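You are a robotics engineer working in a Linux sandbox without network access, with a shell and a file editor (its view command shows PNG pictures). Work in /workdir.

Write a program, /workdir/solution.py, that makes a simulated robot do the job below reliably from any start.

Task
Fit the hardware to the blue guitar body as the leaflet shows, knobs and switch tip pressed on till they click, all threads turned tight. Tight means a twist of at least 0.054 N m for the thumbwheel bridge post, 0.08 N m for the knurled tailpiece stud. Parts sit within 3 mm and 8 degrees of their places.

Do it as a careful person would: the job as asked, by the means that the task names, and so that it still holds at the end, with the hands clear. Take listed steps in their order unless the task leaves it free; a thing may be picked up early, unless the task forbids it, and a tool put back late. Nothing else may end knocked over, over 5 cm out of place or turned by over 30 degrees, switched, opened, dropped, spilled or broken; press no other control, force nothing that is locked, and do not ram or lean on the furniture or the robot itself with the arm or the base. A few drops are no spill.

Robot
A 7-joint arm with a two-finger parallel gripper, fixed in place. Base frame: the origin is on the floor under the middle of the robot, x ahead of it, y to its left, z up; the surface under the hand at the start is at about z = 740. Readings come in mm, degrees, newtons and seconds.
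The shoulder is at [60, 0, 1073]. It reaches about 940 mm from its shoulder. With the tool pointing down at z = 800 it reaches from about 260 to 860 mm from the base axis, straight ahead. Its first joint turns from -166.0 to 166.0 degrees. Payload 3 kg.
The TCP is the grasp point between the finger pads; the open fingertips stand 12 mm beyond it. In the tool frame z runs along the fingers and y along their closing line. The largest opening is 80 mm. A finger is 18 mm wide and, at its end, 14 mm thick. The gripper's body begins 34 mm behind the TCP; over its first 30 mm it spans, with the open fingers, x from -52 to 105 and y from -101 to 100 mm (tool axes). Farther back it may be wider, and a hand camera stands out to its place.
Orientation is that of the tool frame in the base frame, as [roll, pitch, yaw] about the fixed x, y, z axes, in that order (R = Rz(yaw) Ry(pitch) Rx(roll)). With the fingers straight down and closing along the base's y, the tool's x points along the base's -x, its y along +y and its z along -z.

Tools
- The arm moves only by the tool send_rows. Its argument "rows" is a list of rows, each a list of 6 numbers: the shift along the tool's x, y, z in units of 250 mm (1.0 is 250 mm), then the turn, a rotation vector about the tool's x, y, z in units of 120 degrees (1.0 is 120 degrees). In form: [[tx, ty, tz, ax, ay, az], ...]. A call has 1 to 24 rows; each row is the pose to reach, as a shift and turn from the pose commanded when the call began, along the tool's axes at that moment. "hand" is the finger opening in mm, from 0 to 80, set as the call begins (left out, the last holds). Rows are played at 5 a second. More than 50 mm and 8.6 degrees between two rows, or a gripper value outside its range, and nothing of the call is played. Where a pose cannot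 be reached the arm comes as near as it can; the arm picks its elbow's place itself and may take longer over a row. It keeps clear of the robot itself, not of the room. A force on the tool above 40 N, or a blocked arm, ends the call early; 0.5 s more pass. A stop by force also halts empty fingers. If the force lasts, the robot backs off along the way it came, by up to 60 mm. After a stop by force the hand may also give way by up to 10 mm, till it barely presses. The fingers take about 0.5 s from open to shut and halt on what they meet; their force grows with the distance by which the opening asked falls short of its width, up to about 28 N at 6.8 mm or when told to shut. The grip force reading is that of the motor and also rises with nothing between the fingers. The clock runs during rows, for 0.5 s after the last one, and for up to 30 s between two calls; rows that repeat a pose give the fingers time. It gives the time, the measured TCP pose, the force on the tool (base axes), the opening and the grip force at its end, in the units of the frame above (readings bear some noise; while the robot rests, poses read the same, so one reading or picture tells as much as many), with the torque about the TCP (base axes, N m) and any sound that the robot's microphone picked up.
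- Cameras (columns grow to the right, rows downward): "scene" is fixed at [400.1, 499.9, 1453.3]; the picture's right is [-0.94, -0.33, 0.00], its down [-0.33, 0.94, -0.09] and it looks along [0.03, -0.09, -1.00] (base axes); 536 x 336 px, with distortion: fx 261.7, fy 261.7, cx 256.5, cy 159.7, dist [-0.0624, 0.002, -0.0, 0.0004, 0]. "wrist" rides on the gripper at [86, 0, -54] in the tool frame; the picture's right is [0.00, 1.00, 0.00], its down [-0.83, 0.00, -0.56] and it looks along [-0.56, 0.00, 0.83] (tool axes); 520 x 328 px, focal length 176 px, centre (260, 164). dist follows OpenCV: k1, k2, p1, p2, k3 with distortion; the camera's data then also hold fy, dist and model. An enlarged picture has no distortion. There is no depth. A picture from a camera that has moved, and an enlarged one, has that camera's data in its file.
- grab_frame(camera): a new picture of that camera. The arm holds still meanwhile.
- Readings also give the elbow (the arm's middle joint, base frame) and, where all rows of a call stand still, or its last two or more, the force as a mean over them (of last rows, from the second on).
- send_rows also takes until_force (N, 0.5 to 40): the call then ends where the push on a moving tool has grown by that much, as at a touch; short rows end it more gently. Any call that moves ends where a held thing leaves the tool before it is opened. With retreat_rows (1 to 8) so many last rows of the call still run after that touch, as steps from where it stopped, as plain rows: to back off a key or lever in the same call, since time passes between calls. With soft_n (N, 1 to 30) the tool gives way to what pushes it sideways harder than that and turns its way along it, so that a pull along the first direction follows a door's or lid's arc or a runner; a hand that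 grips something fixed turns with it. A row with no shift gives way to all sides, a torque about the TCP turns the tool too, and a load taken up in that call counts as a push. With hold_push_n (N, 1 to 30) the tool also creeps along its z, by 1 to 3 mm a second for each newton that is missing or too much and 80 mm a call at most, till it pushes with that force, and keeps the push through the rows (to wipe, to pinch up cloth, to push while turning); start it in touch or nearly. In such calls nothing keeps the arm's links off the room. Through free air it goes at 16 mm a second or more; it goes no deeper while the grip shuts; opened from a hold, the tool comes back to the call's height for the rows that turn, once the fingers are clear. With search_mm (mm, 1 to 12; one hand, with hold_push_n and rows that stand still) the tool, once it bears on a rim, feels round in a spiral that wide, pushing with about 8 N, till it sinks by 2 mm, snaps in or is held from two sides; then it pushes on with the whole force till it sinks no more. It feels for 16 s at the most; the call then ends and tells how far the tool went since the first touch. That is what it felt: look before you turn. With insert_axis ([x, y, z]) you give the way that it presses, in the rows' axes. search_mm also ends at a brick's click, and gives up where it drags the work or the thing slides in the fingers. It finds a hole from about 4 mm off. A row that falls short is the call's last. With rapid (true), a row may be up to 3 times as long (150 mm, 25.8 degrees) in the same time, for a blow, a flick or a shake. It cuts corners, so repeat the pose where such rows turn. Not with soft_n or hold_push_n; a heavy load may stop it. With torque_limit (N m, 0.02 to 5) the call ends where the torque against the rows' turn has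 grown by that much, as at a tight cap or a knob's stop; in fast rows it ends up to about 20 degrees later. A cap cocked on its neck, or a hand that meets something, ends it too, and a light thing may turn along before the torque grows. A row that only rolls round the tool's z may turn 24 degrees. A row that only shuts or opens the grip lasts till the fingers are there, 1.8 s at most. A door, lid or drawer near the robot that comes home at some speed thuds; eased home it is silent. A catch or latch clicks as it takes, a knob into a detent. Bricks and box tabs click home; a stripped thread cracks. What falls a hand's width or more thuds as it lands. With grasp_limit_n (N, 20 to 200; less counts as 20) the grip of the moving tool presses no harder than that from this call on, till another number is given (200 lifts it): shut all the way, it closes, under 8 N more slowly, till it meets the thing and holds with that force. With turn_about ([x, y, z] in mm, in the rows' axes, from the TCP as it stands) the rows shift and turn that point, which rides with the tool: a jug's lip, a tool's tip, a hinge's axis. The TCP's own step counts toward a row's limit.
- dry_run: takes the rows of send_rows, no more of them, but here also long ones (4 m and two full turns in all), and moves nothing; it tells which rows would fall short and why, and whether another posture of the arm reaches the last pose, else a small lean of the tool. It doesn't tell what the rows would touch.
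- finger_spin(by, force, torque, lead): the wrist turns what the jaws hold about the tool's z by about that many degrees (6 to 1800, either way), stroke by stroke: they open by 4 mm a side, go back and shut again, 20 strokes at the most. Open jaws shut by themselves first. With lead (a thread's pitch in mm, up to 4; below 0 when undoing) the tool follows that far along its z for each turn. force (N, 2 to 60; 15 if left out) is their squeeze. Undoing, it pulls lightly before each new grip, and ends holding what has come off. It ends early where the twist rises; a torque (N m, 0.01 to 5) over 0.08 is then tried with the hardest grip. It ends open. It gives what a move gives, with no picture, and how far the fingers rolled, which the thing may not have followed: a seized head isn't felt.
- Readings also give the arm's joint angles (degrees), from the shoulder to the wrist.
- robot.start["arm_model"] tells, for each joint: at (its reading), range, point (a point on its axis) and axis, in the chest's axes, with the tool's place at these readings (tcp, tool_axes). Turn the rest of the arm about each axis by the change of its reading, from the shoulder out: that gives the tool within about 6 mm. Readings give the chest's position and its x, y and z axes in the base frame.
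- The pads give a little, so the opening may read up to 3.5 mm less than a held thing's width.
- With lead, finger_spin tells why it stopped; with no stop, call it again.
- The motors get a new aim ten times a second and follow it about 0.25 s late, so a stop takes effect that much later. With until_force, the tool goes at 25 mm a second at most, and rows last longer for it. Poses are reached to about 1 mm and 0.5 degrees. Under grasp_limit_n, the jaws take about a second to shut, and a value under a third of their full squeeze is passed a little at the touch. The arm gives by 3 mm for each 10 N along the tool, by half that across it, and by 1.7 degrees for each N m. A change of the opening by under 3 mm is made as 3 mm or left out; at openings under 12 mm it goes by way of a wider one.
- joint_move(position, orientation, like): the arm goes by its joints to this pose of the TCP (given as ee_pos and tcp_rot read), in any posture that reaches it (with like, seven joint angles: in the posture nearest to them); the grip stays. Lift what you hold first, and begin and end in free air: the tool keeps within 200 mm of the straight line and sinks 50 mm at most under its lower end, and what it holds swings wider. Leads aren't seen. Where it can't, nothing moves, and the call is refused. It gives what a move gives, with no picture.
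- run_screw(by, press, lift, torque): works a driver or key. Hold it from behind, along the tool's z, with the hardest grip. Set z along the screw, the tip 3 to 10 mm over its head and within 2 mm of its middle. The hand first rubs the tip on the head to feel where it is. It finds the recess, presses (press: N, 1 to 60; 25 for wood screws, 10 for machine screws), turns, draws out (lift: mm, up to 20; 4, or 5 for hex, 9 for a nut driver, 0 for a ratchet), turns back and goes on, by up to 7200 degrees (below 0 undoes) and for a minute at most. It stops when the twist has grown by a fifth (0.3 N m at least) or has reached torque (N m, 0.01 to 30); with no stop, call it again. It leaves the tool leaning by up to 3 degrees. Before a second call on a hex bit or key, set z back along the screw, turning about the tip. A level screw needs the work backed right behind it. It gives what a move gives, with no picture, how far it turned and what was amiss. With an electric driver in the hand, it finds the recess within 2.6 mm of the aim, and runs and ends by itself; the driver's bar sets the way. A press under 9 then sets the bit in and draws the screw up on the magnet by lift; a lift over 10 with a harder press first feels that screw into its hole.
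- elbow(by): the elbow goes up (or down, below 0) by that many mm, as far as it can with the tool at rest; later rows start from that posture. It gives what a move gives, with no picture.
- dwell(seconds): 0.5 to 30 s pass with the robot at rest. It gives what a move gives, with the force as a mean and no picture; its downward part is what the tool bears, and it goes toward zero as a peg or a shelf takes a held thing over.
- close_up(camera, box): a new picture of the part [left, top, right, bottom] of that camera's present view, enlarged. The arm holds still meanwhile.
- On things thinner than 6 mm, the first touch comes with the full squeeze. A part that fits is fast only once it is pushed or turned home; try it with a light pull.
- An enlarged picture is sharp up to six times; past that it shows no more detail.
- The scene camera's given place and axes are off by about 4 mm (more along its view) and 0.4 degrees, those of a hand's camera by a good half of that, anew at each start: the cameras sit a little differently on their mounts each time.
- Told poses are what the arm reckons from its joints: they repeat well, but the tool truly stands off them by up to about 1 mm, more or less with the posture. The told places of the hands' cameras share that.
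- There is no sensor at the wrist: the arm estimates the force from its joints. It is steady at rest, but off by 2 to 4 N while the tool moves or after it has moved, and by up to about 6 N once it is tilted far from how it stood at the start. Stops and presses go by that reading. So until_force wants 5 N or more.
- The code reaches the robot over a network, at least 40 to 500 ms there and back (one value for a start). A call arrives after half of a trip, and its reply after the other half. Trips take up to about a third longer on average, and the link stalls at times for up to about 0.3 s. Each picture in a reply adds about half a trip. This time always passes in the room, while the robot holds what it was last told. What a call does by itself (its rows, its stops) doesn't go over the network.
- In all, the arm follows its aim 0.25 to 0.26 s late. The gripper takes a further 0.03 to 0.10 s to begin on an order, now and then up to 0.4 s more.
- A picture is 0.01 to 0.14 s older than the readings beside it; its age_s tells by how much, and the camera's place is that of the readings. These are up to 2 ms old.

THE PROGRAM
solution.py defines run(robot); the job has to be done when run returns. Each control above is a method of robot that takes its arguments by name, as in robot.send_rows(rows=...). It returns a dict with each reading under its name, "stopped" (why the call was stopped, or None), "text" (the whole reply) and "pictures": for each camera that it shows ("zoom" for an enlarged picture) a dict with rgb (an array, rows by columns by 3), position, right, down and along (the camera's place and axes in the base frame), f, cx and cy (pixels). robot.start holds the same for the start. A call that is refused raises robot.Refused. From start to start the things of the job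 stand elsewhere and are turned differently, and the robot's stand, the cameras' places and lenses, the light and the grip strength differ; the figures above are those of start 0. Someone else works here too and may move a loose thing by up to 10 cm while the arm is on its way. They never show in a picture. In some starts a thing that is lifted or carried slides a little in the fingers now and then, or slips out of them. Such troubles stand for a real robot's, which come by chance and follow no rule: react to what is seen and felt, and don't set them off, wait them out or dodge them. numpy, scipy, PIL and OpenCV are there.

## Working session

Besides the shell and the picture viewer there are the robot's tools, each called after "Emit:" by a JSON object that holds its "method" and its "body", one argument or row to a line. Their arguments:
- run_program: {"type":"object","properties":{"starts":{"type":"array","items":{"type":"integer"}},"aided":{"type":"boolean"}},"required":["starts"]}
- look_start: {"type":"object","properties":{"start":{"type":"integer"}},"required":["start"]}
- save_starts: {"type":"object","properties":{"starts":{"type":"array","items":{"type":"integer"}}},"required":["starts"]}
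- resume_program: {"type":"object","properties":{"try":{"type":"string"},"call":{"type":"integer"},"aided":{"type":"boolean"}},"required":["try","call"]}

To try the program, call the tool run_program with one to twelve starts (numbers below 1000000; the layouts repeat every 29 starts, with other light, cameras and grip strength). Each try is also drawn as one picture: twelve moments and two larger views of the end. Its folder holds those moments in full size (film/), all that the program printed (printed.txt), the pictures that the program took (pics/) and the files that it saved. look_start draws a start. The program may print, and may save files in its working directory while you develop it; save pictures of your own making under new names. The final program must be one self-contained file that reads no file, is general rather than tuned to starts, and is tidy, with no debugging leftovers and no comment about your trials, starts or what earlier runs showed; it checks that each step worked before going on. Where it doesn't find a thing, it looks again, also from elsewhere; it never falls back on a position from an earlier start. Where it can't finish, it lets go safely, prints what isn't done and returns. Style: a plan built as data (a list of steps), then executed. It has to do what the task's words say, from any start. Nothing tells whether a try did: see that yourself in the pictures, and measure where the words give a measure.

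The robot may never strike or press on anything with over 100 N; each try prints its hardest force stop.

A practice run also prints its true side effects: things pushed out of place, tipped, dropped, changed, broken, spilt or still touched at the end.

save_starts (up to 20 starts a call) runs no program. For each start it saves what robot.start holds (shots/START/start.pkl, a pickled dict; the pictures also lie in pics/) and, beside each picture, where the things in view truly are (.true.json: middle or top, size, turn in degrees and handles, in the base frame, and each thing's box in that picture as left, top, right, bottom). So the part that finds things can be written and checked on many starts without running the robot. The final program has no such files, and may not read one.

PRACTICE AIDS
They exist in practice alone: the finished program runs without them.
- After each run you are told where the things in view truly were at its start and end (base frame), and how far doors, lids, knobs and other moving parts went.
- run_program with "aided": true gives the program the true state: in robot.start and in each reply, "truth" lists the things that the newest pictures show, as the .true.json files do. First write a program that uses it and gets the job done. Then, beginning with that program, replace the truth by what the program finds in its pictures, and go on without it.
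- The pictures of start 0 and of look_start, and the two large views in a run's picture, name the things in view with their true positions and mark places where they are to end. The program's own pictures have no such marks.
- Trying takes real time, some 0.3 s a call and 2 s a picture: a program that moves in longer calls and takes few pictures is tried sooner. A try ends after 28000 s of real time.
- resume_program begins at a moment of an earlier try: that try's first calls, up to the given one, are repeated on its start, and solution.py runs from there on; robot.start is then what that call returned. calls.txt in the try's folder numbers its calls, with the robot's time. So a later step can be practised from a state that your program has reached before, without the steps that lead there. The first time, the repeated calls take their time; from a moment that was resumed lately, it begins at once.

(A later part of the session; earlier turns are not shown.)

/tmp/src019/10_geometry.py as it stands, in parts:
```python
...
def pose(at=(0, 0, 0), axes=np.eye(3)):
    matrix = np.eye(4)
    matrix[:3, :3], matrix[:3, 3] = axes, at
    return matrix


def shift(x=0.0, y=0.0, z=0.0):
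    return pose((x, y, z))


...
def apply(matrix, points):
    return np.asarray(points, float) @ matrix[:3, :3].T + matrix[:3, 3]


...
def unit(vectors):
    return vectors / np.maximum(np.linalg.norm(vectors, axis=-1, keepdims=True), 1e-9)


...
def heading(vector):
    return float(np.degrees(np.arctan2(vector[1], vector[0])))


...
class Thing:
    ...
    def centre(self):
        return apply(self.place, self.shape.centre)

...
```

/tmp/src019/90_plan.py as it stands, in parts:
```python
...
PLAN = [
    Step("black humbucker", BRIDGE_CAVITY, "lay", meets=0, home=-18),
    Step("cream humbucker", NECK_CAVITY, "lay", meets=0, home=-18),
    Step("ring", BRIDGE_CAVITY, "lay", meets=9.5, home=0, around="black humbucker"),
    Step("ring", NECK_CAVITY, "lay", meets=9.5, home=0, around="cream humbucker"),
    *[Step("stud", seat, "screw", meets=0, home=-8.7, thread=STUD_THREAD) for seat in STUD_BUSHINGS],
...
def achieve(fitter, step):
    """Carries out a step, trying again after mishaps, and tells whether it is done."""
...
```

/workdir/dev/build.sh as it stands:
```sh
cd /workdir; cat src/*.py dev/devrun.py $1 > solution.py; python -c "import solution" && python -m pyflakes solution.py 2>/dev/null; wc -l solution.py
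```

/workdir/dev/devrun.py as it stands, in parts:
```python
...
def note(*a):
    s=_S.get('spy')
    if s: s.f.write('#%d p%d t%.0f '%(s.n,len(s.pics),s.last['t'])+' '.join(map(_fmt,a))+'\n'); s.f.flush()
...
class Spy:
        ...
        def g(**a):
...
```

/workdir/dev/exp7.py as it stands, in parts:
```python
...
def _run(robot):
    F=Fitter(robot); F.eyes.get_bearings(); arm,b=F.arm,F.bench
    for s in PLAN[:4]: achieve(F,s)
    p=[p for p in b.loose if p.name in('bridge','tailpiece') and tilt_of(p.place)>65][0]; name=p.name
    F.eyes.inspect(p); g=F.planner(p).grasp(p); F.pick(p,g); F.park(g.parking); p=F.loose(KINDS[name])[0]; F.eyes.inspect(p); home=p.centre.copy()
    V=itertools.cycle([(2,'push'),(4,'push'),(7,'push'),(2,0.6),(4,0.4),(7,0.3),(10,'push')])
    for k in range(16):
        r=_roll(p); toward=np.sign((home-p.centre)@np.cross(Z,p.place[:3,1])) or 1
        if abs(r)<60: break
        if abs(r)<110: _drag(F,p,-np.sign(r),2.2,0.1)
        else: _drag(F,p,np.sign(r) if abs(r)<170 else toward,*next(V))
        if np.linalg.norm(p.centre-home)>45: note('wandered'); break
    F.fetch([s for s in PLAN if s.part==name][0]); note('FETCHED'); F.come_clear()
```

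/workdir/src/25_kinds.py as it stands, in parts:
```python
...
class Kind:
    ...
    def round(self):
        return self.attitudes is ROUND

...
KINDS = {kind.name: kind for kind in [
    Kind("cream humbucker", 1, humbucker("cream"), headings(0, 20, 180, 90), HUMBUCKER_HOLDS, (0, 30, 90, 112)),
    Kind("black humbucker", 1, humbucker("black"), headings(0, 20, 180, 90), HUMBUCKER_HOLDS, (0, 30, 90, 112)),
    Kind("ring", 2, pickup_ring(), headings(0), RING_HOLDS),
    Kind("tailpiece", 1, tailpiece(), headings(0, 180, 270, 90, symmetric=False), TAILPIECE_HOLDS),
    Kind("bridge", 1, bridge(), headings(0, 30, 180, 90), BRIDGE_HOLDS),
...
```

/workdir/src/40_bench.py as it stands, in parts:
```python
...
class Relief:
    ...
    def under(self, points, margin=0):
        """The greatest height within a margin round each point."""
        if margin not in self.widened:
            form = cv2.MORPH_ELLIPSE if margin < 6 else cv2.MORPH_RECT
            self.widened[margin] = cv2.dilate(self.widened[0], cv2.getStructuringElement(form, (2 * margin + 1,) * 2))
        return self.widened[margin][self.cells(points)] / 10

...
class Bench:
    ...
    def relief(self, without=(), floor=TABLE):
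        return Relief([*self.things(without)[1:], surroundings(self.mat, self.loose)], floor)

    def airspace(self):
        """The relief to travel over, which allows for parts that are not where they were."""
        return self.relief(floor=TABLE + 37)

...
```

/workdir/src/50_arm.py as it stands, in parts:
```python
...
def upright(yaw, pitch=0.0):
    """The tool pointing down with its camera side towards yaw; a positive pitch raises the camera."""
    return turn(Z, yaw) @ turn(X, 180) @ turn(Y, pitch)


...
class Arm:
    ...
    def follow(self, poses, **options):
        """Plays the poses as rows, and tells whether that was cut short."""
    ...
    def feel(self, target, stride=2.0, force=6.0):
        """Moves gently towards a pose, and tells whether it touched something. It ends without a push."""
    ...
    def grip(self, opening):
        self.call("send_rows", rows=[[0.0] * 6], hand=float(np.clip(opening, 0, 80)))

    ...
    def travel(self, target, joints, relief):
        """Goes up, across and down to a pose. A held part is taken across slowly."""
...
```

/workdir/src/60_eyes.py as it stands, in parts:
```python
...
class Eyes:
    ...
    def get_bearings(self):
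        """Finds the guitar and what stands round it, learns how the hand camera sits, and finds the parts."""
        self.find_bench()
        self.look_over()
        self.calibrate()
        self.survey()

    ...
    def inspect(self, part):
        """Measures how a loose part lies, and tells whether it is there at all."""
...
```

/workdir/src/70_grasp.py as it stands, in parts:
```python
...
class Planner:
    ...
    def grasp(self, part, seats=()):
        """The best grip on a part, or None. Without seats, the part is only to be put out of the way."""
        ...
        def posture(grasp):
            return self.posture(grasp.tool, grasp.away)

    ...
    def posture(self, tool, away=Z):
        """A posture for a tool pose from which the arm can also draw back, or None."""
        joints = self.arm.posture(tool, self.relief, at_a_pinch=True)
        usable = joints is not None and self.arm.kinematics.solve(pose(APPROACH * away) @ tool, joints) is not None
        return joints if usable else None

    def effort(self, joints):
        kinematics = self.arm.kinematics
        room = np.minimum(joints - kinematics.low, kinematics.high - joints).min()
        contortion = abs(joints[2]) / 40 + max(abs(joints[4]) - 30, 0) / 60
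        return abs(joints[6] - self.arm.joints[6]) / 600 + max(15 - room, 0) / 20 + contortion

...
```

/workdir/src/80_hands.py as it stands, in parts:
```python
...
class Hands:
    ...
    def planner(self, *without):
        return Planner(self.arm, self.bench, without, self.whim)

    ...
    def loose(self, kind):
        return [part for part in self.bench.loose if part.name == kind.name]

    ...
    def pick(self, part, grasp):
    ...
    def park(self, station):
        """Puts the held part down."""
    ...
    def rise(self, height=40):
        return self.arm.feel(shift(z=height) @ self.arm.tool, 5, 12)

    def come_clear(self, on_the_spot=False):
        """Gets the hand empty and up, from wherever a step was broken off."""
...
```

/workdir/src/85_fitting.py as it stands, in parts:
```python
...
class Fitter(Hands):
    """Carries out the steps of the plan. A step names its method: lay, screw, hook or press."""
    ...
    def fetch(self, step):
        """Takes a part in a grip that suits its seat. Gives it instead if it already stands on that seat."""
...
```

```bash
cd /workdir && ls -d runs/025* && grep -h TRIAL runs/025*/notes.txt | cut -c1-140 | head -40; cat src/50_arm.py
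```

```text
runs/025_start24
runs/025_start26
#306 p64 t458 TRIAL 90 -1 2.2 0.1 z -0.3 -4.6 -> -151 moved 7 True
#328 p68 t500 TRIAL -151 -1 2 push z -4.3 -14.2 -> -151 moved 0 True
#350 p72 t539 TRIAL -151 -1 4 push z -2.5 -13.7 -> -151 moved 0 True
#372 p76 t578 TRIAL -151 -1 7 push z -1.3 -13.6 -> -151 moved 0 True
#393 p80 t615 TRIAL -151 -1 2 0.6 z -4.1 -12.1 -> -151 moved -1 True
#414 p84 t651 TRIAL -151 -1 4 0.4 z -2.8 -11.1 -> -151 moved -1 True
#435 p88 t687 TRIAL -151 -1 7 0.3 z -1.1 -10 -> -151 moved 0 True
#457 p92 t725 TRIAL -151 -1 10 push z 0.7 -13.8 -> -151 moved 0 True
#479 p96 t764 TRIAL -151 -1 2 push z -4.1 -14.2 -> -151 moved -1 True
#500 p100 t802 TRIAL -151 -1 4 push z -2.7 -13.6 -> -151 moved -1 True
#521 p104 t842 TRIAL -151 -1 7 push z -0.9 -13.7 -> -151 moved 0 True
#542 p108 t879 TRIAL -151 -1 2 0.6 z -4.4 -12.4 -> -151 moved 0 True
#563 p112 t919 TRIAL -151 -1 4 0.4 z -2.4 -11.2 -> -151 moved -1 True
#584 p116 t958 TRIAL -151 -1 7 0.3 z -1.3 -9.9 -> -151 moved 0 True
#605 p120 t995 TRIAL -151 -1 10 push z 0.4 -13.4 -> -151 moved 0 True
#626 p124 t1032 TRIAL -151 -1 2 push z -3.9 -13.2 -> -151 moved -1 True
#365 p74 t559 TRIAL 90 -1 2.2 0.1 z -0 -4.8 -> 178 moved 12 True
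#382 p76 t589 TRIAL 178 1 2 push z -0.6 -12.7 -> 178 moved 1 True
#397 p78 t621 TRIAL 178 1 4 push z -0.4 -9.9 -> 179 moved 2 True
#412 p80 t648 TRIAL 179 1 7 push z -0.7 -0.5 -> 178 moved 11 True
#426 p82 t674 TRIAL 178 -1 2 0.6 z -0.4 -8.9 -> -90 moved 8 True
#441 p84 t701 TRIAL -90 1 2.2 0.1 z 0.2 -3.5 -> 178 moved 14 True
#456 p86 t729 TRIAL 178 -1 4 0.4 z -0.9 -9.4 -> -90 moved 9 True
#472 p88 t760 TRIAL -90 1 2.2 0.1 z 0.2 -4.2 -> -177 moved 13 True
#486 p90 t787 TRIAL -177 -1 7 0.3 z -1 -9.1 -> -90 moved 12 True
#502 p92 t815 TRIAL -90 1 2.2 0.1 z 0.2 -3.9 -> -177 moved 13 True
#524 p96 t858 TRIAL -177 -1 10 push z -1 -9.6 -> -178 moved 2 True
#540 p98 t894 TRIAL -178 -1 2 push z -0.6 -12.7 -> -177 moved 0 True
#557 p100 t924 TRIAL -177 -1 4 push z -1 -13.2 -> -177 moved 1 True
#572 p102 t957 TRIAL -177 -1 7 push z -0.5 -11.7 -> -177 moved 1 True
#588 p104 t984 TRIAL -177 -1 2 0.6 z -0.6 -8.9 -> -90 moved 8 True
#604 p106 t1015 TRIAL -90 1 2.2 0.1 z -0.1 -4.5 -> 178 moved 13 True


# ---------------------------------------------------------------------------
# The arm and its hand camera.
# ---------------------------------------------------------------------------

class Trouble(Exception):
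    """A step did not go as it should."""


class Unreachable(Trouble):
    """The arm cannot get to a pose safely."""


class Dropped(Trouble):
    """A part has left the fingers."""

    def __init__(self, part):
        super().__init__(f"the {part.name} slipped out of the fingers")
        self.part = part


def upright(yaw, pitch=0.0):
    """The tool pointing down with its camera side towards yaw; a positive pitch raises the camera."""
    return turn(Z, yaw) @ turn(X, 180) @ turn(Y, pitch)


class Kinematics:
    """The arm's joints, from the model that the robot gives."""

    def __init__(self, start):
        model = start["arm_model"]
        chest = pose(start["chest position"], np.transpose(start["chest axes"]))
        self.rest = np.array(model["at"], float)
        self.low, self.high = np.transpose(model["range"])
        self.points, self.axes = apply(chest, model["point"]), unit(np.array(model["axis"]) @ chest[:3, :3].T)
        self.tool = chest @ pose(model["tcp"], Rotation.from_matrix(np.transpose(model["tool_axes"])).as_matrix())

    def forward(self, joints):
        """The tool's pose, and a point and the direction of each joint's axis."""
        turns = Rotation.from_rotvec(self.axes * (joints - self.rest)[:, None], degrees=True).as_matrix()
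        chain, points, axes = np.eye(4), np.empty((7, 3)), np.empty((7, 3))
        for k, (point, axis, rotation) in enumerate(zip(self.points, self.axes, turns)):
            points[k], axes[k] = apply(chain, point), chain[:3, :3] @ axis
            chain = chain @ pose(point - rotation @ point, rotation)
        return chain @ self.tool, points, axes

    def solve(self, target, joints, tidy=0.0, margin=4.0):
        """Joint angles for a tool pose, starting from the given ones; tidy pulls the elbow upright."""
        low, high = self.low + margin, self.high - margin
        joints = np.clip(np.array(joints, float), low, high)
        for step in range(60):
            tool, points, axes = self.forward(joints)
            error = np.r_[target[:3, 3] - tool[:3, 3], 4 * rotation_vector(target @ inverse(tool))]
            settling = tidy and step < 25
            if np.linalg.norm(error) < 0.5 and not settling:
                return joints
            jacobian = np.vstack([np.radians(np.cross(axes, tool[:3, 3] - points)).T, 4 * axes.T])
            room = np.minimum(joints - low, high - joints)
            outward = (joints - (low + high) / 2) * (jacobian.T @ error) > 0
            free = np.where((room < 1e-6) & outward, 1e-3, 1.0)
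            solver = (jacobian * free).T @ np.linalg.inv((jacobian * free) @ jacobian.T + 0.05 * np.eye(6))
            change = solver @ error
            if settling:
                wish = np.sign((low + high) / 2 - joints) * 0.5 * np.maximum(22 - room, 0)
                wish[2] -= tidy * joints[2]
                change += wish - solver @ (jacobian @ wish)
            joints = np.clip(joints + change * min(1.0, 25 / np.abs(change).max()), low, high)
        return None

    def postures(self, target, at_a_pinch=False):
        """Ways to hold the tool at a pose with the elbow up. At a pinch, close to the shoulder, it may swing out."""
        wrist = target[:3, 3] - 207 * target[:3, 2] - self.points[0]
        if np.linalg.norm(wrist) > 820:
            return
        facing = heading(wrist)
        roll = facing - heading((swing(target[:3, 2], -Z) @ target)[:3, 0]) + 180
        steep = angle_between(target[:3, 2], -Z) > 30
        close = at_a_pinch and bool(np.hypot(np.hypot(*wrist[:2]) - 88, wrist[2]) < 240)
        for swivel, twist in [(0, 0)] + steep * [(0, 80), (0, -80)] + close * [(90, -70), (-90, 70)]:
            last = (roll - twist / 2 - self.low[6] + 16) % 360 + self.low[6] - 16
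            seed = [facing - swivel, 25 + abs(swivel) / 6, swivel, 105 + abs(swivel) / 2, twist, 50, last]
            joints = self.solve(target, seed, tidy=0 if swivel else 0.5)
            if joints is not None and joints[1] > -45 and (np.abs(joints - seed)[[0, 2]] < (70, 60)).all():
                yield joints


def finger_section(z):
    """A finger's half width, and how far its inner and outer side lie behind its pad."""
    heights = (-34, -22.5, -5.4, -5.3, 9.9, 12)
    return [np.interp(z, heights, values) for values in
            ((10.7, 10.7, 8.8, 8.8, 8.8, 6.2), (16.2, 16.2, 7, 0, 0, 0), (24.2, 24.2, 14.6, 14.6, 13.4, 13.3))]


@functools.cache
def finger_points(opening):
    """Points all over both fingers, in the tool's frame."""
    heights = [12, 9.9, 6, 2, -2, -5.3, -9, -13, -17, -22.5, -28, -34]
    return np.array([(x, side * (opening / 2 + y), z)
                     for z, half, inner, outer in zip(heights, *finger_section(heights))
                     for x in np.linspace(-half, half, 7) for y in np.linspace(inner, outer, 5) for side in (1, -1)])


def in_fingers_way(points, opening, closed):
    """Whether any of the points (tool frame) lies at the palm, or where the fingers pass as they close."""
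    (x, y, _), z = np.abs(points).T, points[:, 2]
    half, inner, outer = finger_section(z)
    swept = (z < 12.7) & (x < half + 0.7) & (y > closed / 2 + inner + 0.6) & (y < opening / 2 + outer + 1)
    return (swept | (z < -30)).any()


def hand_points():
    """Points over the gripper's body and its camera, in the tool's frame."""
    points = []
    for half, profile in ((101, [(-33, -105), (-33, -34), (33, -34), (33, -105)]),
                          (60, [(-52, -135), (-52, -46), (-33, -46)]),
                          (60, [(33, -38), (88, -46), (105, -56), (105, -105)])):
        for a, b in zip(profile, profile[1:]):
            line = np.linspace(a, b, int(np.hypot(*np.subtract(a, b)) / 10) + 2)
            points += [(x, y, z) for x, z in line for y in np.linspace(-half, half, half // 5 + 1)]
    return np.array(points + [(x, y, z) for x in (-33, 0, 33) for y in (-101, 101) for z in range(-44, -105, -10)])


HAND_POINTS = hand_points()
PALM = Shape([(slab(rectangle(66, 202), -40, -34), None)], spacing=50)
HOP = np.array([50, 25, 25, 35, 30, 25, 130])
RISES = 0, 15, 30, 45, 60, 80, 100, 130, 160, 200, 250, 320
Stop = collections.namedtuple("Stop", "tool joints")


class Arm:
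    """Moves the tool clear of the bench's things, and takes pictures."""

    def __init__(self, robot):
        self.robot, self.reading = robot, robot.start
        self.lens = View.of(robot.start["pictures"]["wrist"])
        self.mount = inverse(self.tool) @ self.lens.camera
        self.correction = np.eye(4)
        self.kinematics = Kinematics(robot.start)
        self.held, self.clicked = None, False

    @property
    def joints(self):
        return np.array(self.reading["joint angles"])

    @property
    def tool(self):
        return pose(self.reading["ee_pos"],
                    Rotation.from_euler("xyz", self.reading["tcp_rot"], degrees=True).as_matrix())

    @property
    def width(self):
        return max(self.reading["width"], 0.0)

    @property
    def load(self):
        """The held part where it is now."""
        return self.held.moved(self.tool)

    def call(self, control, **arguments):
        """Runs a control, and notices when the held part is lost in it."""
        before = self.width
        try:
            self.reading = getattr(self.robot, control)(**arguments)
        except self.robot.Refused as refusal:
            raise Unreachable(f"{control} was refused: {refusal}") from None
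        self.clicked |= any(sound in str(self.reading.get("heard")) for sound in ("snap", "click"))
        if self.held and self.width < 0.7:
            lost, self.held = self.load, None
            raise Dropped(lost)
        if self.held and self.width < before - 2.5:
            raise Trouble(f"the {self.held.name} has turned in the fingers")
        return self.reading

    @staticmethod
    def line(start, end, stride=45.0, sweep=8.0):
        """Evenly spaced poses from start (left out) to end."""
        offset, rotation = end[:3, 3] - start[:3, 3], rotation_vector(inverse(start) @ end)
        count = int(max(1, np.ceil(np.linalg.norm(offset) / stride), np.ceil(np.linalg.norm(rotation) / sweep)))
        return [pose(offset * k / count) @ start @ turn(rotation, k / count) for k in range(1, count + 1)]

    def follow(self, poses, **options):
        """Plays the poses as rows, and tells whether that was cut short."""
        for first in range(0, len(poses), 24):
            steps = [inverse(self.tool) @ target for target in poses[first:first + 24]]
            rows = [[*map(float, step[:3, 3] / 250), *map(float, rotation_vector(step) / 120)] for step in steps]
            if self.call("send_rows", rows=rows, **options)["stopped"]:
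                return True
        return False

    def slide(self, target, stride=30.0, **options):
        self.follow(self.line(self.tool, target, stride), **options)
        self.expect(target)

    def feel(self, target, stride=2.0, force=6.0):
        """Moves gently towards a pose, and tells whether it touched something. It ends without a push."""
        way = unit((target - self.tool)[:3, 3])
        touched = self.follow(self.line(self.tool, target, stride), until_force=force)
        short = way @ (target - self.tool)[:3, 3]
        if not touched and short > 1.0:
            self.follow([pose((0.3 - short) * way) @ self.tool])
        return touched

    def roll(self, degrees, opening, pace=8):
        """Sets the fingers, then rolls the tool by pace degrees a row, about the held part's axis or its own."""
        options = {"turn_about": [*map(float, self.held.centre[:2]), 0.0]} if self.held else {}
        for _ in range(3):
            start, angles = self.tool, np.linspace(0, degrees, min(int(abs(degrees) / pace) + 2, 24))
            rows = [[0.0, 0.0, 0.0, 0.0, 0.0, float(angle / 120)] for angle in angles]
            if not self.call("send_rows", rows=rows, hand=float(opening), **options)["stopped"]:
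                return
            degrees -= (rotation_vector(inverse(start) @ self.tool)[2] - degrees / 2 + 180) % 360 - 180 + degrees / 2
        raise Trouble(f"the wrist was stopped ({self.reading['stopped']})")

    def off(self, target):
        return np.linalg.norm((self.tool - target)[:3, 3])

    def expect(self, target):
        error = inverse(target) @ self.tool
        if np.linalg.norm(error[:3, 3]) > 6 or np.linalg.norm(rotation_vector(error)) > 4:
            raise Trouble(f"the arm fell short ({self.reading['stopped']})")

    def grip(self, opening):
        self.call("send_rows", rows=[[0.0] * 6], hand=float(np.clip(opening, 0, 80)))

    def clear(self, relief, joints, room=0.0):
        """Whether the hand, what it holds and the forearm stay over the relief in a posture."""
        tool, pivots, _ = self.kinematics.forward(joints)
        links = np.vstack([np.linspace(tool[:3, 3] - 165 * tool[:3, 2], tool[:3, 3] - 215 * tool[:3, 2], 3),
                           np.linspace(pivots[4], pivots[3], 8)])
        if relief.gap(links, 50) < 60:
            return False
        points = [HAND_POINTS, box(np.zeros(3), 9, self.width / 2 + 14, 12), box(np.zeros(3), 9, self.width / 2, 12)]
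        if self.held:
            points.append(apply(self.held.place, self.held.shape.at[::7]))
        return not room or relief.gap(apply(tool, np.vstack(points)), 12) > room

    def posture(self, target, relief, room=0.0, at_a_pinch=False):
        """The nearest safe posture for a tool pose, or None."""
        postures = [joints for joints in self.kinematics.postures(target, at_a_pinch)
                    if self.clear(relief, joints, room)]
        return min(postures, key=lambda joints: np.abs(joints - self.joints).sum() + 2 * abs(joints[2]), default=None)

    def lifted(self, stop, height):
        """A stop (a tool pose with its posture) raised to a height, if the arm gets that high."""
        tool = shift(z=max(height - stop.tool[2, 3], 0)) @ stop.tool
        joints = self.kinematics.solve(tool, stop.joints, margin=0)
        return stop if joints is None else Stop(tool, joints)

    def leg(self, first, last, stride, height):
        """Stops from one (left out) to another, evenly spaced in the joints, that keep the tool up at a height."""
        count = int((np.abs(last.joints - first.joints) / stride).max()) + 1
        return [self.lifted(Stop(self.kinematics.forward(joints)[0], joints), height)
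                for joints in np.linspace(first.joints, last.joints, count + 1)[1:-1]] + [last]

    def route(self, target, joints, relief):
        """The lowest clear way to a pose: its first stop, stops to carry a part through, and stops to swing through."""
        low = min(self.tool[2, 3], target[2, 3]) if self.held else max(self.tool[2, 3], target[2, 3])
        ends = Stop(self.tool, self.joints), Stop(target, joints)
        rooms = (8 + 0.6 * abs(self.held.centre[0]), 8) if self.held else (15,)
        shoulder = self.kinematics.points[0]
        about = heading(target[:3, 3] - shoulder) - heading(self.tool[:3, 3] - shoulder)
        for room, height in itertools.product(rooms, low + np.array(RISES)):
            first, last = (self.lifted(stop, height) for stop in (ends if height == low else (first, last)))
            ways = [([], self.leg(first, last, HOP, height))]
            over = pose(last.tool[:3, 3], (turn(Z, about) @ first.tool)[:3, :3])
            over = Stop(over, self.kinematics.solve(over, first.joints + about * np.eye(7)[0]))
            if self.held and over.joints is not None and np.abs([first.joints, over.joints])[:, (2, 4)].max() < 35:
                ways.insert(0, (self.leg(first, over, HOP / 5, height), self.leg(over, last, HOP, height)))
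            for carried, swung in ways:
                if all(self.clear(relief, between, room)
                       for a, b in itertools.pairwise(stop.joints for stop in (first, *carried, *swung))
                       for between in np.linspace(a, b, int(np.abs(b - a).max() / 4) + 2)):
                    return first, carried, swung
        raise Unreachable("there is no clear way")

    def travel(self, target, joints, relief):
        """Goes up, across and down to a pose. A held part is taken across slowly."""
        first, carried, swung = self.route(target, joints, relief)
        if self.off(first.tool) > 1:
            self.slide(first.tool)
        if carried:
            self.follow([row for a, b in itertools.pairwise([first, *carried])
                         for row in self.line(a.tool, b.tool, 35)])
            self.expect(carried[-1].tool)
        for stop in swung:
            self.swing_to(*stop)
        if swung[-1].tool[2, 3] > target[2, 3] + 0.5:
            self.slide(target)

    def swing_to(self, target, joints):
        """Goes to a pose by the joints or, where the robot will not, in a straight line."""
        angles = Rotation.from_matrix(target[:3, :3]).as_euler("xyz", degrees=True)
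        try:
            self.call("joint_move", position=target[:3, 3].tolist(), orientation=angles.tolist(), like=joints.tolist())
        except Unreachable:
            self.follow(self.line(self.tool, target, 30, 5))
        self.expect(target)

    def pixels(self, tool, points):
        self.lens.camera = tool @ self.mount @ self.correction
        return self.lens.project(np.asarray(points, float))[0]

    def picture(self, points=None):
        """A hand camera picture, enlarged round the given points."""
        self.call("dwell", seconds=0.5)
        screens = [Thing(fingers(round(self.width, 1)), self.tool), Thing(PALM, self.tool)]
        screens += [self.load] if self.held else []
        if points is None:
            return View.of(self.robot.grab_frame(camera="wrist")["pictures"]["wrist"], self.correction, screens)
        pixels = np.clip(self.pixels(self.tool, points), 0, self.lens.size)
        half = np.clip((np.ptp(pixels, axis=0) / self.lens.size).max(), 1 / 6, 0.98) * self.lens.size / 2
        middle = np.clip((pixels.min(0) + pixels.max(0)) / 2, half, self.lens.size - half)
        frame = [int(round(v)) for v in (*(middle - half), *(middle + half))]
        return View.of(self.robot.close_up(camera="wrist", box=frame)["pictures"]["zoom"], self.correction, screens)

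    def with_eye(self, eye, attitude):
        """The tool pose of the given attitude that has the camera at an eye point."""
        return pose(eye - apply(attitude, self.mount[:3, 3]), attitude[:3, :3])

    def look_from(self, eye, points, relief):
        """A picture of the points from an eye point, or from as near to it as the arm gets."""
        inward = unit((self.kinematics.points[0] - eye) * (1, 1, 0))
        for back, up in ((0, 0), (40, 0), (0, 60), (90, 0), (90, 60), (150, 30), (220, 60), (-80, 40)):
            options = []
            for yaw, pitch in itertools.product(range(0, 360, 10), (15, 34, 50)):
                tool = self.with_eye(eye + back * inward + up * Z, upright(yaw, pitch))
                pixels = self.pixels(tool, points)
                beyond = max(-pixels.min(), (pixels - self.lens.size * (1, 0.66)).max(), 0)
                frame = (np.ptp(pixels, axis=0) / self.lens.size).max() * self.lens.size
                spread = np.sqrt(frame.prod() / cv2.contourArea(cv2.convexHull(np.float32(pixels))))
                effort = np.linalg.norm(rotation_vector(inverse(self.tool) @ tool))
                options.append((beyond / 100 + spread + effort / 600, tool))
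            options.sort(key=lambda option: option[0])
            for _, tool in options[:24]:
                joints = self.posture(tool, relief, 15)
                if joints is not None:
                    self.travel(tool, joints, relief)
                    return self.picture(points)
        raise Unreachable("the camera cannot get there")
```

```bash
cd /workdir && cat > dev/exp8.py <<'EOF'
exec_src=None
def _roll(p): return np.degrees(np.arctan2(-p.place[2,0],p.place[2,2]))
def _go(F,p,at,ahead):
    P=F.planner(p); o=[(t,P.posture(t)) for t in (pose(at)@upright(heading(ahead)+y) for y in (0,180))]; tool,q=min([x for x in o if x[1] is not None],key=lambda x:P.effort(x[1]))
    F.arm.travel(shift(z=30)@tool,q,F.bench.airspace()); F.arm.grip(0); return tool
def _end(F,p,ahead,*what):
    before=_roll(p); c=p.centre.copy(); p.place=pose(12*ahead)@p.place; F.rise(); F.arm.grip(80)
    ok=F.eyes.inspect(p); note('TRIAL',round(before),*what,'->',round(_roll(p)),'moved',round((p.centre-c)@ahead),ok)
def _drag(F,p,sign,back,mode):
    arm=F.arm; ahead=sign*unit(np.cross(Z,p.place[:3,1])); pts=apply(p.place,p.shape.at); top=pts[:,2].max()
    up=pts[pts[:,2]>top-(1.5 if abs(_roll(p))<110 else 7.5)]
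    tool=_go(F,p,p.centre+(((up-p.centre)@ahead).max()+6.2-back)*ahead+(top+12-p.centre[2])*Z,ahead)
    arm.feel(shift(z=-9)@tool,2)
    arm.follow([pose(d*ahead-(2+min(mode*d,6))*Z)@arm.tool for d in np.linspace(0,22,16)])
    _end(F,p,ahead,'drag',sign,back,mode)
def _push(F,p,sign,h,slope,far):
    arm=F.arm; ahead=sign*unit(np.cross(Z,p.place[:3,1])); pts=apply(p.place,p.shape.at); bottom=F.bench.relief([p]).under(pts).max()
    up=pts[pts[:,2]>bottom+h]
    tool=_go(F,p,p.centre+(((up-p.centre)@ahead).min()-8.7-3)*ahead+(bottom+h+12-p.centre[2])*Z,ahead)
    arm.feel(tool,2)
    arm.follow([pose(d*ahead+min(max(d-3,0)*slope,13-h)*Z)@tool for d in np.linspace(0,far,20)])
    _end(F,p,ahead,'push',sign,h,slope,far)
def _run(robot):
    F=Fitter(robot); F.rise(60); F.eyes.get_bearings(); arm,b=F.arm,F.bench
    p=[p for p in b.loose if p.name=='bridge'][0]
    F.eyes.inspect(p); home=p.centre.copy()
    V=itertools.cycle([(9,0.3,24),(7.5,0.5,24),(9,0,24),(10.5,0.3,24),(7.5,0,24)])
    for k in range(12):
        r=_roll(p)
        if abs(r)<60: break
        if abs(r)<110: _drag(F,p,-np.sign(r),2.2,0.1)
        else: _push(F,p,np.sign(r),*next(V))
        if np.linalg.norm(p.centre-home)>55: note('wandered'); break
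    F.fetch([s for s in PLAN if s.part=='bridge'][0]); note('FETCHED'); F.come_clear()
EOF
sh dev/build.sh dev/exp8.py; sed -n 300,312p runs/025_start24/calls.txt | cut -c1-150; cat dev/devrun.py
```

```text
2668 solution.py
300 451.4 s joint_move
301 454.2 s joint_move
302 455.3 s dwell
303 455.4 s close_up
304 456.7 s send_rows
305 457.7 s dwell
306 457.9 s close_up
307 464.0 s joint_move
308 465.0 s send_rows
309 466.2 s send_rows
310 470.9 s send_rows
311 476.4 s send_rows
312 478.6 s send_rows


# ---- dev only ----
import resource, pickle, time, traceback
_S={}
def _fmt(a):
    if isinstance(a,(tuple,list)): return '('+' '.join(map(_fmt,a))+')'
    if isinstance(a,np.ndarray): return '['+' '.join('%g'%v for v in a.ravel())+']'
    return '%g'%a if isinstance(a,(float,np.floating)) else str(a)
def note(*a):
    s=_S.get('spy')
    if s: s.f.write('#%d p%d t%.0f '%(s.n,len(s.pics),s.last['t'])+' '.join(map(_fmt,a))+'\n'); s.f.flush()
_print=print
def print(*a): note('PRINT',*a); _print(*a)
class Spy:
    def __init__(s,robot):
        s._r=robot; s.start=robot.start; s.Refused=robot.Refused; s.pics=[]; s.last=robot.start; s.n=0; s.f=open('notes.txt','w'); s.c=open('mycalls.txt','w'); s.states=[]; s.cpu=time.process_time()
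    def __getattr__(s,k):
        f=getattr(s._r,k)
        def g(**a):
            cpu=time.process_time()-s.cpu
            try: r=f(**a)
            except s.Refused as e: note('REFUSED',k,str(e)[:60],[round(v) for v in s.last['joint angles']],np.round(a.get('like',[]))); raise
            s.n+=1; s.cpu=time.process_time()
            if 'ee_pos' in r: s.last=r
            q=s.last; b={x:(len(y) if x=='rows' else y) for x,y in a.items() if x not in('position','orientation','like','box','camera')}
            s.c.write(f"#{s.n} t{q['t']:.1f} cpu{cpu:.1f} {k} {b} {q['ee_pos']} {q['tcp_rot']} F{q['contact_force']} w{q['width']} q{[round(v) for v in q['joint angles']]} {r.get('heard') or ''} {(r.get('stopped') or '')[:110]}\n"); s.c.flush()
            if r.get('heard'): note('heard',r['heard'])
            for p in r.get('pictures',{}).values():
                q=dict(p); q['jpg']=cv2.imencode('.jpg',q.pop('rgb')[...,::-1],[1,97])[1]
                s.pics.append((s.n,q,{k:s.last[k] for k in('ee_pos','tcp_rot','width','joint angles')},_state()))
            return r
        return g
def _state():
    F=_S.get('F')
    if not F or F.bench.mat is None: return None
    b=F.bench; th=lambda L:[(t.name,t.place.copy()) for t in L]
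    return dict(mat=(b.mat.place,np.ptp(b.mat.shape.solids[0].points,axis=0)[:2]),guitar=b.guitar,others=[(t.name,t.place.copy(),BOARDS.index(t.shape) if t.name=='board' else -1) for t in b.others],loose=th(b.loose),fitted=th(b.fitted),held=F.arm.held and (F.arm.held.name,F.arm.held.place),corr=F.arm.correction,done=[PLAN.index(k) for k in F.done])
_init,_carry,_run=Fitter.__init__,Fitter.carry_out,run
def _init2(self,robot): _init(self,robot); _S['F']=self
def _carry2(self,step):
    note('STEP',PLAN.index(step),step.part,'rss',resource.getrusage(0).ru_maxrss//1024); _S['spy'].states.append((_S['spy'].n,PLAN.index(step),_state()))
    try: _carry(self,step)
    except Exception as e: note('at' if isinstance(e,Trouble) else 'CRASH '+traceback.format_exc()[-600:],' < '.join(f'{f.name}' for f in traceback.extract_tb(e.__traceback__)[::-1][:5])); raise
Fitter.__init__,Fitter.carry_out=_init2,_carry2
def run(robot):
    s=_S['spy']=Spy(robot)
    try: _run(s)
    except Exception: note('CRASH',traceback.format_exc()); _print(traceback.format_exc()[-500:])
    finally:
        note('END cpu',round(time.process_time()),'rss',resource.getrusage(0).ru_maxrss//1024); pickle.dump(dict(pics=s.pics,states=s.states,start={a:b for a,b in s.start.items() if a!='pictures'}),open('log.pkl','wb'))
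```

Emit:
{"method": "resume_program", "body": {
  "try": "025_start24",
  "call": 306
}}

```text
start 24: the program ran to its end; ended at 458 s after 0 calls; force stops 0; side effects: none; picture: runs/026_start24/film.png
truly, at the start (base frame, mm): blue guitar body middle [533.0, 376.0, 771.0], turned -46.0 degrees; cream humbucker middle [712.0, 169.0, 763.0], turned -43.0 degrees; pickup ring middle [790.0, 226.0, 752.0], turned -45.0 degrees; black humbucker middle [735.0, 38.0, 763.0], turned -152.0 degrees; pickup ring middle [876.0, 182.0, 753.0], turned -14.0 degrees; guitar bridge middle [435.0, 638.0, 747.0], turned 145.0 degrees; gold tailpiece middle [290.0, 614.0, 761.0], turned 165.0 degrees; switch washer middle [661.0, 88.0, 758.0], turned -45.0 degrees; thumbwheel bridge post middle [319.0, 529.0, 752.0], turned -130.0 degrees; knurled tailpiece stud middle [260.0, 510.0, 761.0], turned 28.0 degrees; thumbwheel bridge post middle [392.0, 676.0, 761.0], turned -163.0 degrees; knurled tailpiece stud middle [164.0, 601.0, 761.0], turned 144.0 degrees; gold volume knob middle [215.0, 556.0, 756.0], turned 83.0 degrees; black tone knob middle [126.0, 562.0, 751.0], turned 156.0 degrees; gold volume knob middle [212.0, 619.0, 756.0], turned 132.0 degrees; black tone knob middle [292.0, 740.0, 753.0], turned -142.0 degrees
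truly, at the end (base frame, mm): blue guitar body middle [533.0, 376.0, 771.0], turned -46.0 degrees; cream humbucker middle [597.0, 312.0, 780.0], turned -46.0 degrees; pickup ring middle [532.0, 381.0, 787.0], turned -46.0 degrees; black humbucker middle [532.0, 382.0, 780.0], turned -46.0 degrees; pickup ring middle [597.0, 313.0, 787.0], turned 134.0 degrees; guitar bridge middle [753.0, 125.0, 755.0], turned 15.0 degrees; gold tailpiece middle [290.0, 614.0, 761.0], turned 165.0 degrees; switch washer middle [661.0, 88.0, 758.0], turned -45.0 degrees; thumbwheel bridge post middle [319.0, 529.0, 752.0], turned -130.0 degrees; knurled tailpiece stud middle [260.0, 510.0, 761.0], turned 28.0 degrees; thumbwheel bridge post middle [392.0, 676.0, 761.0], turned -163.0 degrees; knurled tailpiece stud middle [164.0, 601.0, 761.0], turned 144.0 degrees; gold volume knob middle [215.0, 556.0, 756.0], turned 83.0 degrees; black tone knob middle [126.0, 562.0, 751.0], turned 156.0 degrees; gold volume knob middle [212.0, 619.0, 756.0], turned 132.0 degrees; black tone knob middle [292.0, 740.0, 753.0], turned -142.0 degrees
self,robot): _init(self,robot); _S['F']=self
                            ~~~~~^^^^^^^^^^^^
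  File "solution.py", line 2193, in __init__
    super().__init__(robot)
    ~~~~~~~~~~~~~~~~^^^^^^^
  File "solution.py", line 2003, in __init__
    self.arm, self.bench = Arm(robot), Bench()
                           ~~~^^^^^^^
  File "solution.py", line 1270, in __init__
    self.lens = View.of(robot.start["pictures"]["wrist"])
                        ~~~~~~~~~~~~~~~~~~~~~~~^^^^^^^^^
KeyError: 'wrist'
```

```bash
cd /workdir && python - <<'EOF'
s=open('dev/exp8.py').read()
s=s.replace("""    F=Fitter(robot); F.rise(60); F.eyes.get_bearings(); arm,b=F.arm,F.bench
    p=[p for p in b.loose if p.name=='bridge'][0]
    F.eyes.inspect(p); home=p.centre.copy()
""","""    F=Fitter(robot); F.eyes.get_bearings(); arm,b=F.arm,F.bench
    for s in PLAN[:4]: achieve(F,s)
    p=[p for p in b.loose if p.name=='bridge'][0]
    F.eyes.inspect(p); g=F.planner(p).grasp(p); F.pick(p,g); F.park(g.parking); p=F.loose(KINDS['bridge'])[0]; F.eyes.inspect(p); home=p.centre.copy()
""")
open('dev/exp8.py','w').write(s)
EOF
sh dev/build.sh dev/exp8.py
```

```text
2669 solution.py
```

Emit:
{"method": "run_program", "body": {
  "starts": [24]
}}

```text
start 24: the program ran to its end; ended at 503 s after 333 calls; force stops 0; side effects: none; picture: runs/027_start24/film.png
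truly, at the start (base frame, mm): blue guitar body middle [533.0, 376.0, 771.0], turned -46.0 degrees; cream humbucker middle [712.0, 169.0, 763.0], turned -43.0 degrees; pickup ring middle [790.0, 226.0, 752.0], turned -45.0 degrees; black humbucker middle [735.0, 38.0, 763.0], turned -152.0 degrees; pickup ring middle [876.0, 182.0, 753.0], turned -14.0 degrees; guitar bridge middle [435.0, 638.0, 747.0], turned 145.0 degrees; gold tailpiece middle [290.0, 614.0, 761.0], turned 165.0 degrees; switch washer middle [661.0, 88.0, 758.0], turned -45.0 degrees; thumbwheel bridge post middle [319.0, 529.0, 752.0], turned -130.0 degrees; knurled tailpiece stud middle [260.0, 510.0, 761.0], turned 28.0 degrees; thumbwheel bridge post middle [392.0, 676.0, 761.0], turned -163.0 degrees; knurled tailpiece stud middle [164.0, 601.0, 761.0], turned 144.0 degrees; gold volume knob middle [215.0, 556.0, 756.0], turned 83.0 degrees; black tone knob middle [126.0, 562.0, 751.0], turned 156.0 degrees; gold volume knob middle [212.0, 619.0, 756.0], turned 132.0 degrees; black tone knob middle [292.0, 740.0, 753.0], turned -142.0 degrees
truly, at the end (base frame, mm): blue guitar body middle [533.0, 376.0, 771.0], turned -46.0 degrees; pickup ring middle [532.0, 381.0, 787.0], turned -46.0 degrees; black humbucker middle [531.0, 381.0, 780.0], turned -46.0 degrees; guitar bridge middle [419.0, 492.0, 790.0], turned 166.0 degrees; gold tailpiece middle [290.0, 614.0, 761.0], turned 165.0 degrees; thumbwheel bridge post middle [319.0, 529.0, 752.0], turned -130.0 degrees; knurled tailpiece stud middle [260.0, 510.0, 761.0], turned 28.0 degrees; thumbwheel bridge post middle [392.0, 676.0, 761.0], turned -163.0 degrees; knurled tailpiece stud middle [164.0, 601.0, 761.0], turned 144.0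 degrees; gold volume knob middle [215.0, 556.0, 756.0], turned 83.0 degrees; black tone knob middle [126.0, 562.0, 751.0], turned 156.0 degrees; gold volume knob middle [212.0, 619.0, 756.0], turned 132.0 degrees; black tone knob middle [292.0, 740.0, 753.0], turned -142.0 degrees; bridge parts board middle [285.0, 617.0, 748.0], turned -45.0 degrees; hardware leaflet middle [667.0, 710.0, 873.0], turned -55.0 degrees; guitar slide box middle [144.0, 773.0, 755.0], turned 45.0 degrees
```

```bash
cd /workdir && grep -h 'TRIAL\|CRASH\|FETCH\|wander\|PRINT' runs/027*/notes.txt | cut -c1-140 | head -40
```

```text
#301 p64 t449 TRIAL 91 drag -1 2.2 0.1 -> 30 moved 3 True
#324 p69 t486 FETCHED
```

```bash
cd /workdir && tail -22 runs/027*/notes.txt | cut -c1-200; sed -n 285,303p runs/027*/mycalls.txt | cut -c1-190
```

```text
#211 p47 t324 glance [0.3 -0.4 -0.2] 585 681
#225 p49 t344 grip [-0.3 -0.1 0.6] [0.1 -2.2 0.2] (0.81 0.81)
#227 p50 t345 register [-0.19 0.21 -0.19] 829 1396
#229 p50 t350 lowered [0 -0] -0.1
#239 p52 t360 register [0.26 -0.07 0] 290 444
#239 p52 t360 confirm ring [0.1 0.2 -0.1] [-0.6 -0.5 0] 902 1220
#248 p54 t370 inspect bridge ([435.4 638.7 747.4] 89 [0.55 0.66 0.97])
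#248 p54 t370 pick bridge 89 w 9 (-4.5 40 4.5) 23 cost 1.6 tool [0.01 -0.01 -1] held [-0 -1 -0] [40 4.5 7.5] park 90
#253 p55 t377 glance [-0.1 0.4 0] 261 396
#263 p56 t394 grip [0 -0.1 0] [0 -0.7 0] (0.66 0.66)
#274 p58 t407 inspect bridge ([761.3 125.1 759.4] 92 [0.43 0.44 0.53])
#280 p60 t414 inspect bridge ([761.1 125.5 758.5] 91 [0.46 0.45 0.58])
#295 p62 t442 inspect bridge ([762.5 123.3 758.5] 29 [0.4 0.46 0.66])
#301 p64 t449 inspect bridge ([762.5 123.3 758.6] 30 [0.38 0.44 0.59])
#301 p64 t449 TRIAL 91 drag -1 2.2 0.1 -> 30 moved 3 True
#308 p66 t461 inspect bridge ([762.6 123.3 758.6] 31 [0.38 0.43 0.59])
#315 p68 t470 inspect bridge ([762.6 123.3 758.6] 30 [0.42 0.41 0.59])
#315 p68 t470 pick bridge 30 w 14 (0 0 6.5) 28 cost 1.2 tool [-0 -0.17 -0.98] held [0 0 -1] [-0 -0 14.9] park None
#320 p69 t479 glance [0.1 0.1 0] 250 706
#324 p69 t486 FETCHED
#329 p70 t496 grip [0.2 0.1 -0] [0 0.6 -0.1] (0.18 0.18)
#333 p70 t503 END cpu 93 rss 319
#285 t429.9 cpu0.0 send_rows {'rows': 16} [781.4, 104.4, 772.2] [180.0, -0.2, -46.9] F[-0.3, 0.0, 0.7] w0.0 q[7, 55, 2, 79, -3, 46, -123]  
#286 t432.1 cpu0.0 send_rows {'rows': 8, 'until_force': 12} [781.1, 104.3, 812.2] [180.0, -0.2, -46.9] F[-0.9, -0.2, 0.4] w0.0 q[6, 51, 3, 80, -3, 49, -123]  
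#287 t433.3 cpu0.0 send_rows {'rows': 1, 'hand': 80.0} [781.1, 104.2, 812.2] [180.0, -0.2, -46.9] F[-0.9, -0.2, 0.5] w79.9 q[6, 51, 3, 80, -3, 49, -123]  
#288 t434.2 cpu0.1 send_rows {'rows': 1} [781.4, 104.7, 838.2] [180.0, -0.2, -46.9] F[0.5, -0.1, 0.7] w79.9 q[6, 48, 3, 81, -3, 51, -123]  
#289 t436.0 cpu0.0 joint_move {} [827.4, 102.1, 838.7] [179.7, -0.1, -91.8] F[-0.3, -0.6, 1.0] w79.9 q[7, 59, 0, 61, 0, 60, -80]  
#290 t437.8 cpu0.0 joint_move {} [854.0, 101.9, 839.0] [-180.0, -0.1, -136.0] F[0.4, 0.1, 0.5] w79.9 q[9, 69, -3, 42, 3, 69, -38]  
#291 t438.9 cpu0.0 dwell {'seconds': 0.5} [854.0, 101.8, 839.1] [-180.0, -0.1, -136.0] F[0.6, -0.1, 0.6] w79.9 q[9, 69, -3, 42, 3, 69, -38]  
#292 t438.9 cpu0.0 close_up {} [854.0, 101.8, 839.1] [-180.0, -0.1, -136.0] F[0.6, -0.1, 0.6] w79.9 q[9, 69, -3, 42, 3, 69, -38]  
#293 t440.5 cpu0.0 send_rows {'rows': 4} [756.4, 201.5, 839.1] [-179.8, 0.0, -136.0] F[0.6, -0.2, 0.5] w79.9 q[15, 47, 1, 82, -2, 50, -27]  
#294 t441.6 cpu0.0 dwell {'seconds': 0.5} [756.3, 201.9, 839.3] [180.0, -0.1, -136.0] F[0.3, 0.3, 0.7] w79.9 q[15, 47, 2, 82, -1, 51, -27]  
#295 t441.6 cpu0.0 close_up {} [756.3, 201.9, 839.3] [180.0, -0.1, -136.0] F[0.3, 0.3, 0.7] w79.9 q[15, 47, 2, 82, -1, 51, -27]  
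#296 t445.1 cpu1.6 joint_move {} [843.4, 123.2, 839.1] [-180.0, 0.0, -127.3] F[-0.2, -0.9, 0.3] w79.9 q[8, 65, 2, 49, -2, 66, -43]  
#297 t446.2 cpu0.0 dwell {'seconds': 0.5} [843.3, 123.4, 839.2] [-179.9, 0.0, -127.3] F[-0.3, -0.4, 0.7] w79.9 q[8, 65, 2, 49, -2, 65, -43]  
#298 t446.2 cpu0.0 close_up {} [843.3, 123.4, 839.2] [-179.9, 0.0, -127.3] F[-0.3, -0.4, 0.7] w79.9 q[8, 65, 2, 49, -2, 65, -43]  
#299 t448.3 cpu0.0 send_rows {'rows': 3} [756.1, 190.1, 839.6] [-179.9, 0.0, -127.3] F[0.5, -0.6, 1.4] w79.9 q[14, 47, 1, 83, -1, 50, -37]  
#300 t449.4 cpu0.0 dwell {'seconds': 0.5} [756.1, 190.1, 839.6] [-179.9, 0.0, -127.3] F[0.5, -0.6, 1.4] w79.9 q[14, 47, 1, 83, -1, 50, -37]  
#301 t449.4 cpu0.0 close_up {} [756.1, 190.1, 839.6] [-179.9, 0.0, -127.3] F[0.5, -0.6, 1.4] w79.9 q[14, 47, 1, 83, -1, 50, -37]  
#302 t454.8 cpu3.1 joint_move {} [811.8, 155.2, 841.0] [-180.0, -0.2, -129.7] F[0.0, -0.6, 0.7] w79.9 q[11, 57, 0, 65, 0, 59, -38]  
#303 t456.1 cpu0.0 joint_move {} [847.9, 114.0, 840.3] [179.9, -0.2, -132.2] F[-0.6, -1.2, 0.0] w79.9 q[8, 67, 0, 46, 0, 67, -40]  
```

```bash
cd /workdir && cat dev/see.py | head -30; python dev/see.py 027_start24 58 59 62 63 68 69
```

```text
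# see.py RUN k k ...   (k+ : draw with the state of the next picture; k- raw)
exec(open('/workdir/dev/lib.py').read())
ims=[]
for a in sys.argv[1:]:
    if '_' in a: D=tryof(a); name=a; continue
    k=int(a.rstrip('+-')); v=viewof(D,k); S=D['pics'][min(k-1+a.count('+'),len(D['pics'])-1)][3]; im=v.rgb.copy()
    if S and not a.endswith('-'):
        b=benchof(S); sc=v.screens; T=b.things()[1:]
        for t in T:
            c,px,n,s=v.outline(t.shape,t.place,[u for u in T if u is not t and u.shape is not GUITAR_BODY])
            for p in px: cv2.circle(im,tuple(int(x) for x in np.round(p)),0,(255,0,0),-1)
        if len(sc)>2:
            v.screens=sc[:1]
            for p in v.outline(sc[2].shape,sc[2].place)[1]: cv2.circle(im,tuple(int(x) for x in np.round(p)),0,(0,255,0),-1)
    cv2.putText(im,f'{name[-8:]} {a}',(5,18),0,.55,(255,255,0),2); ims.append(im)
save('/tmp/o.png',tile(ims,3))
```

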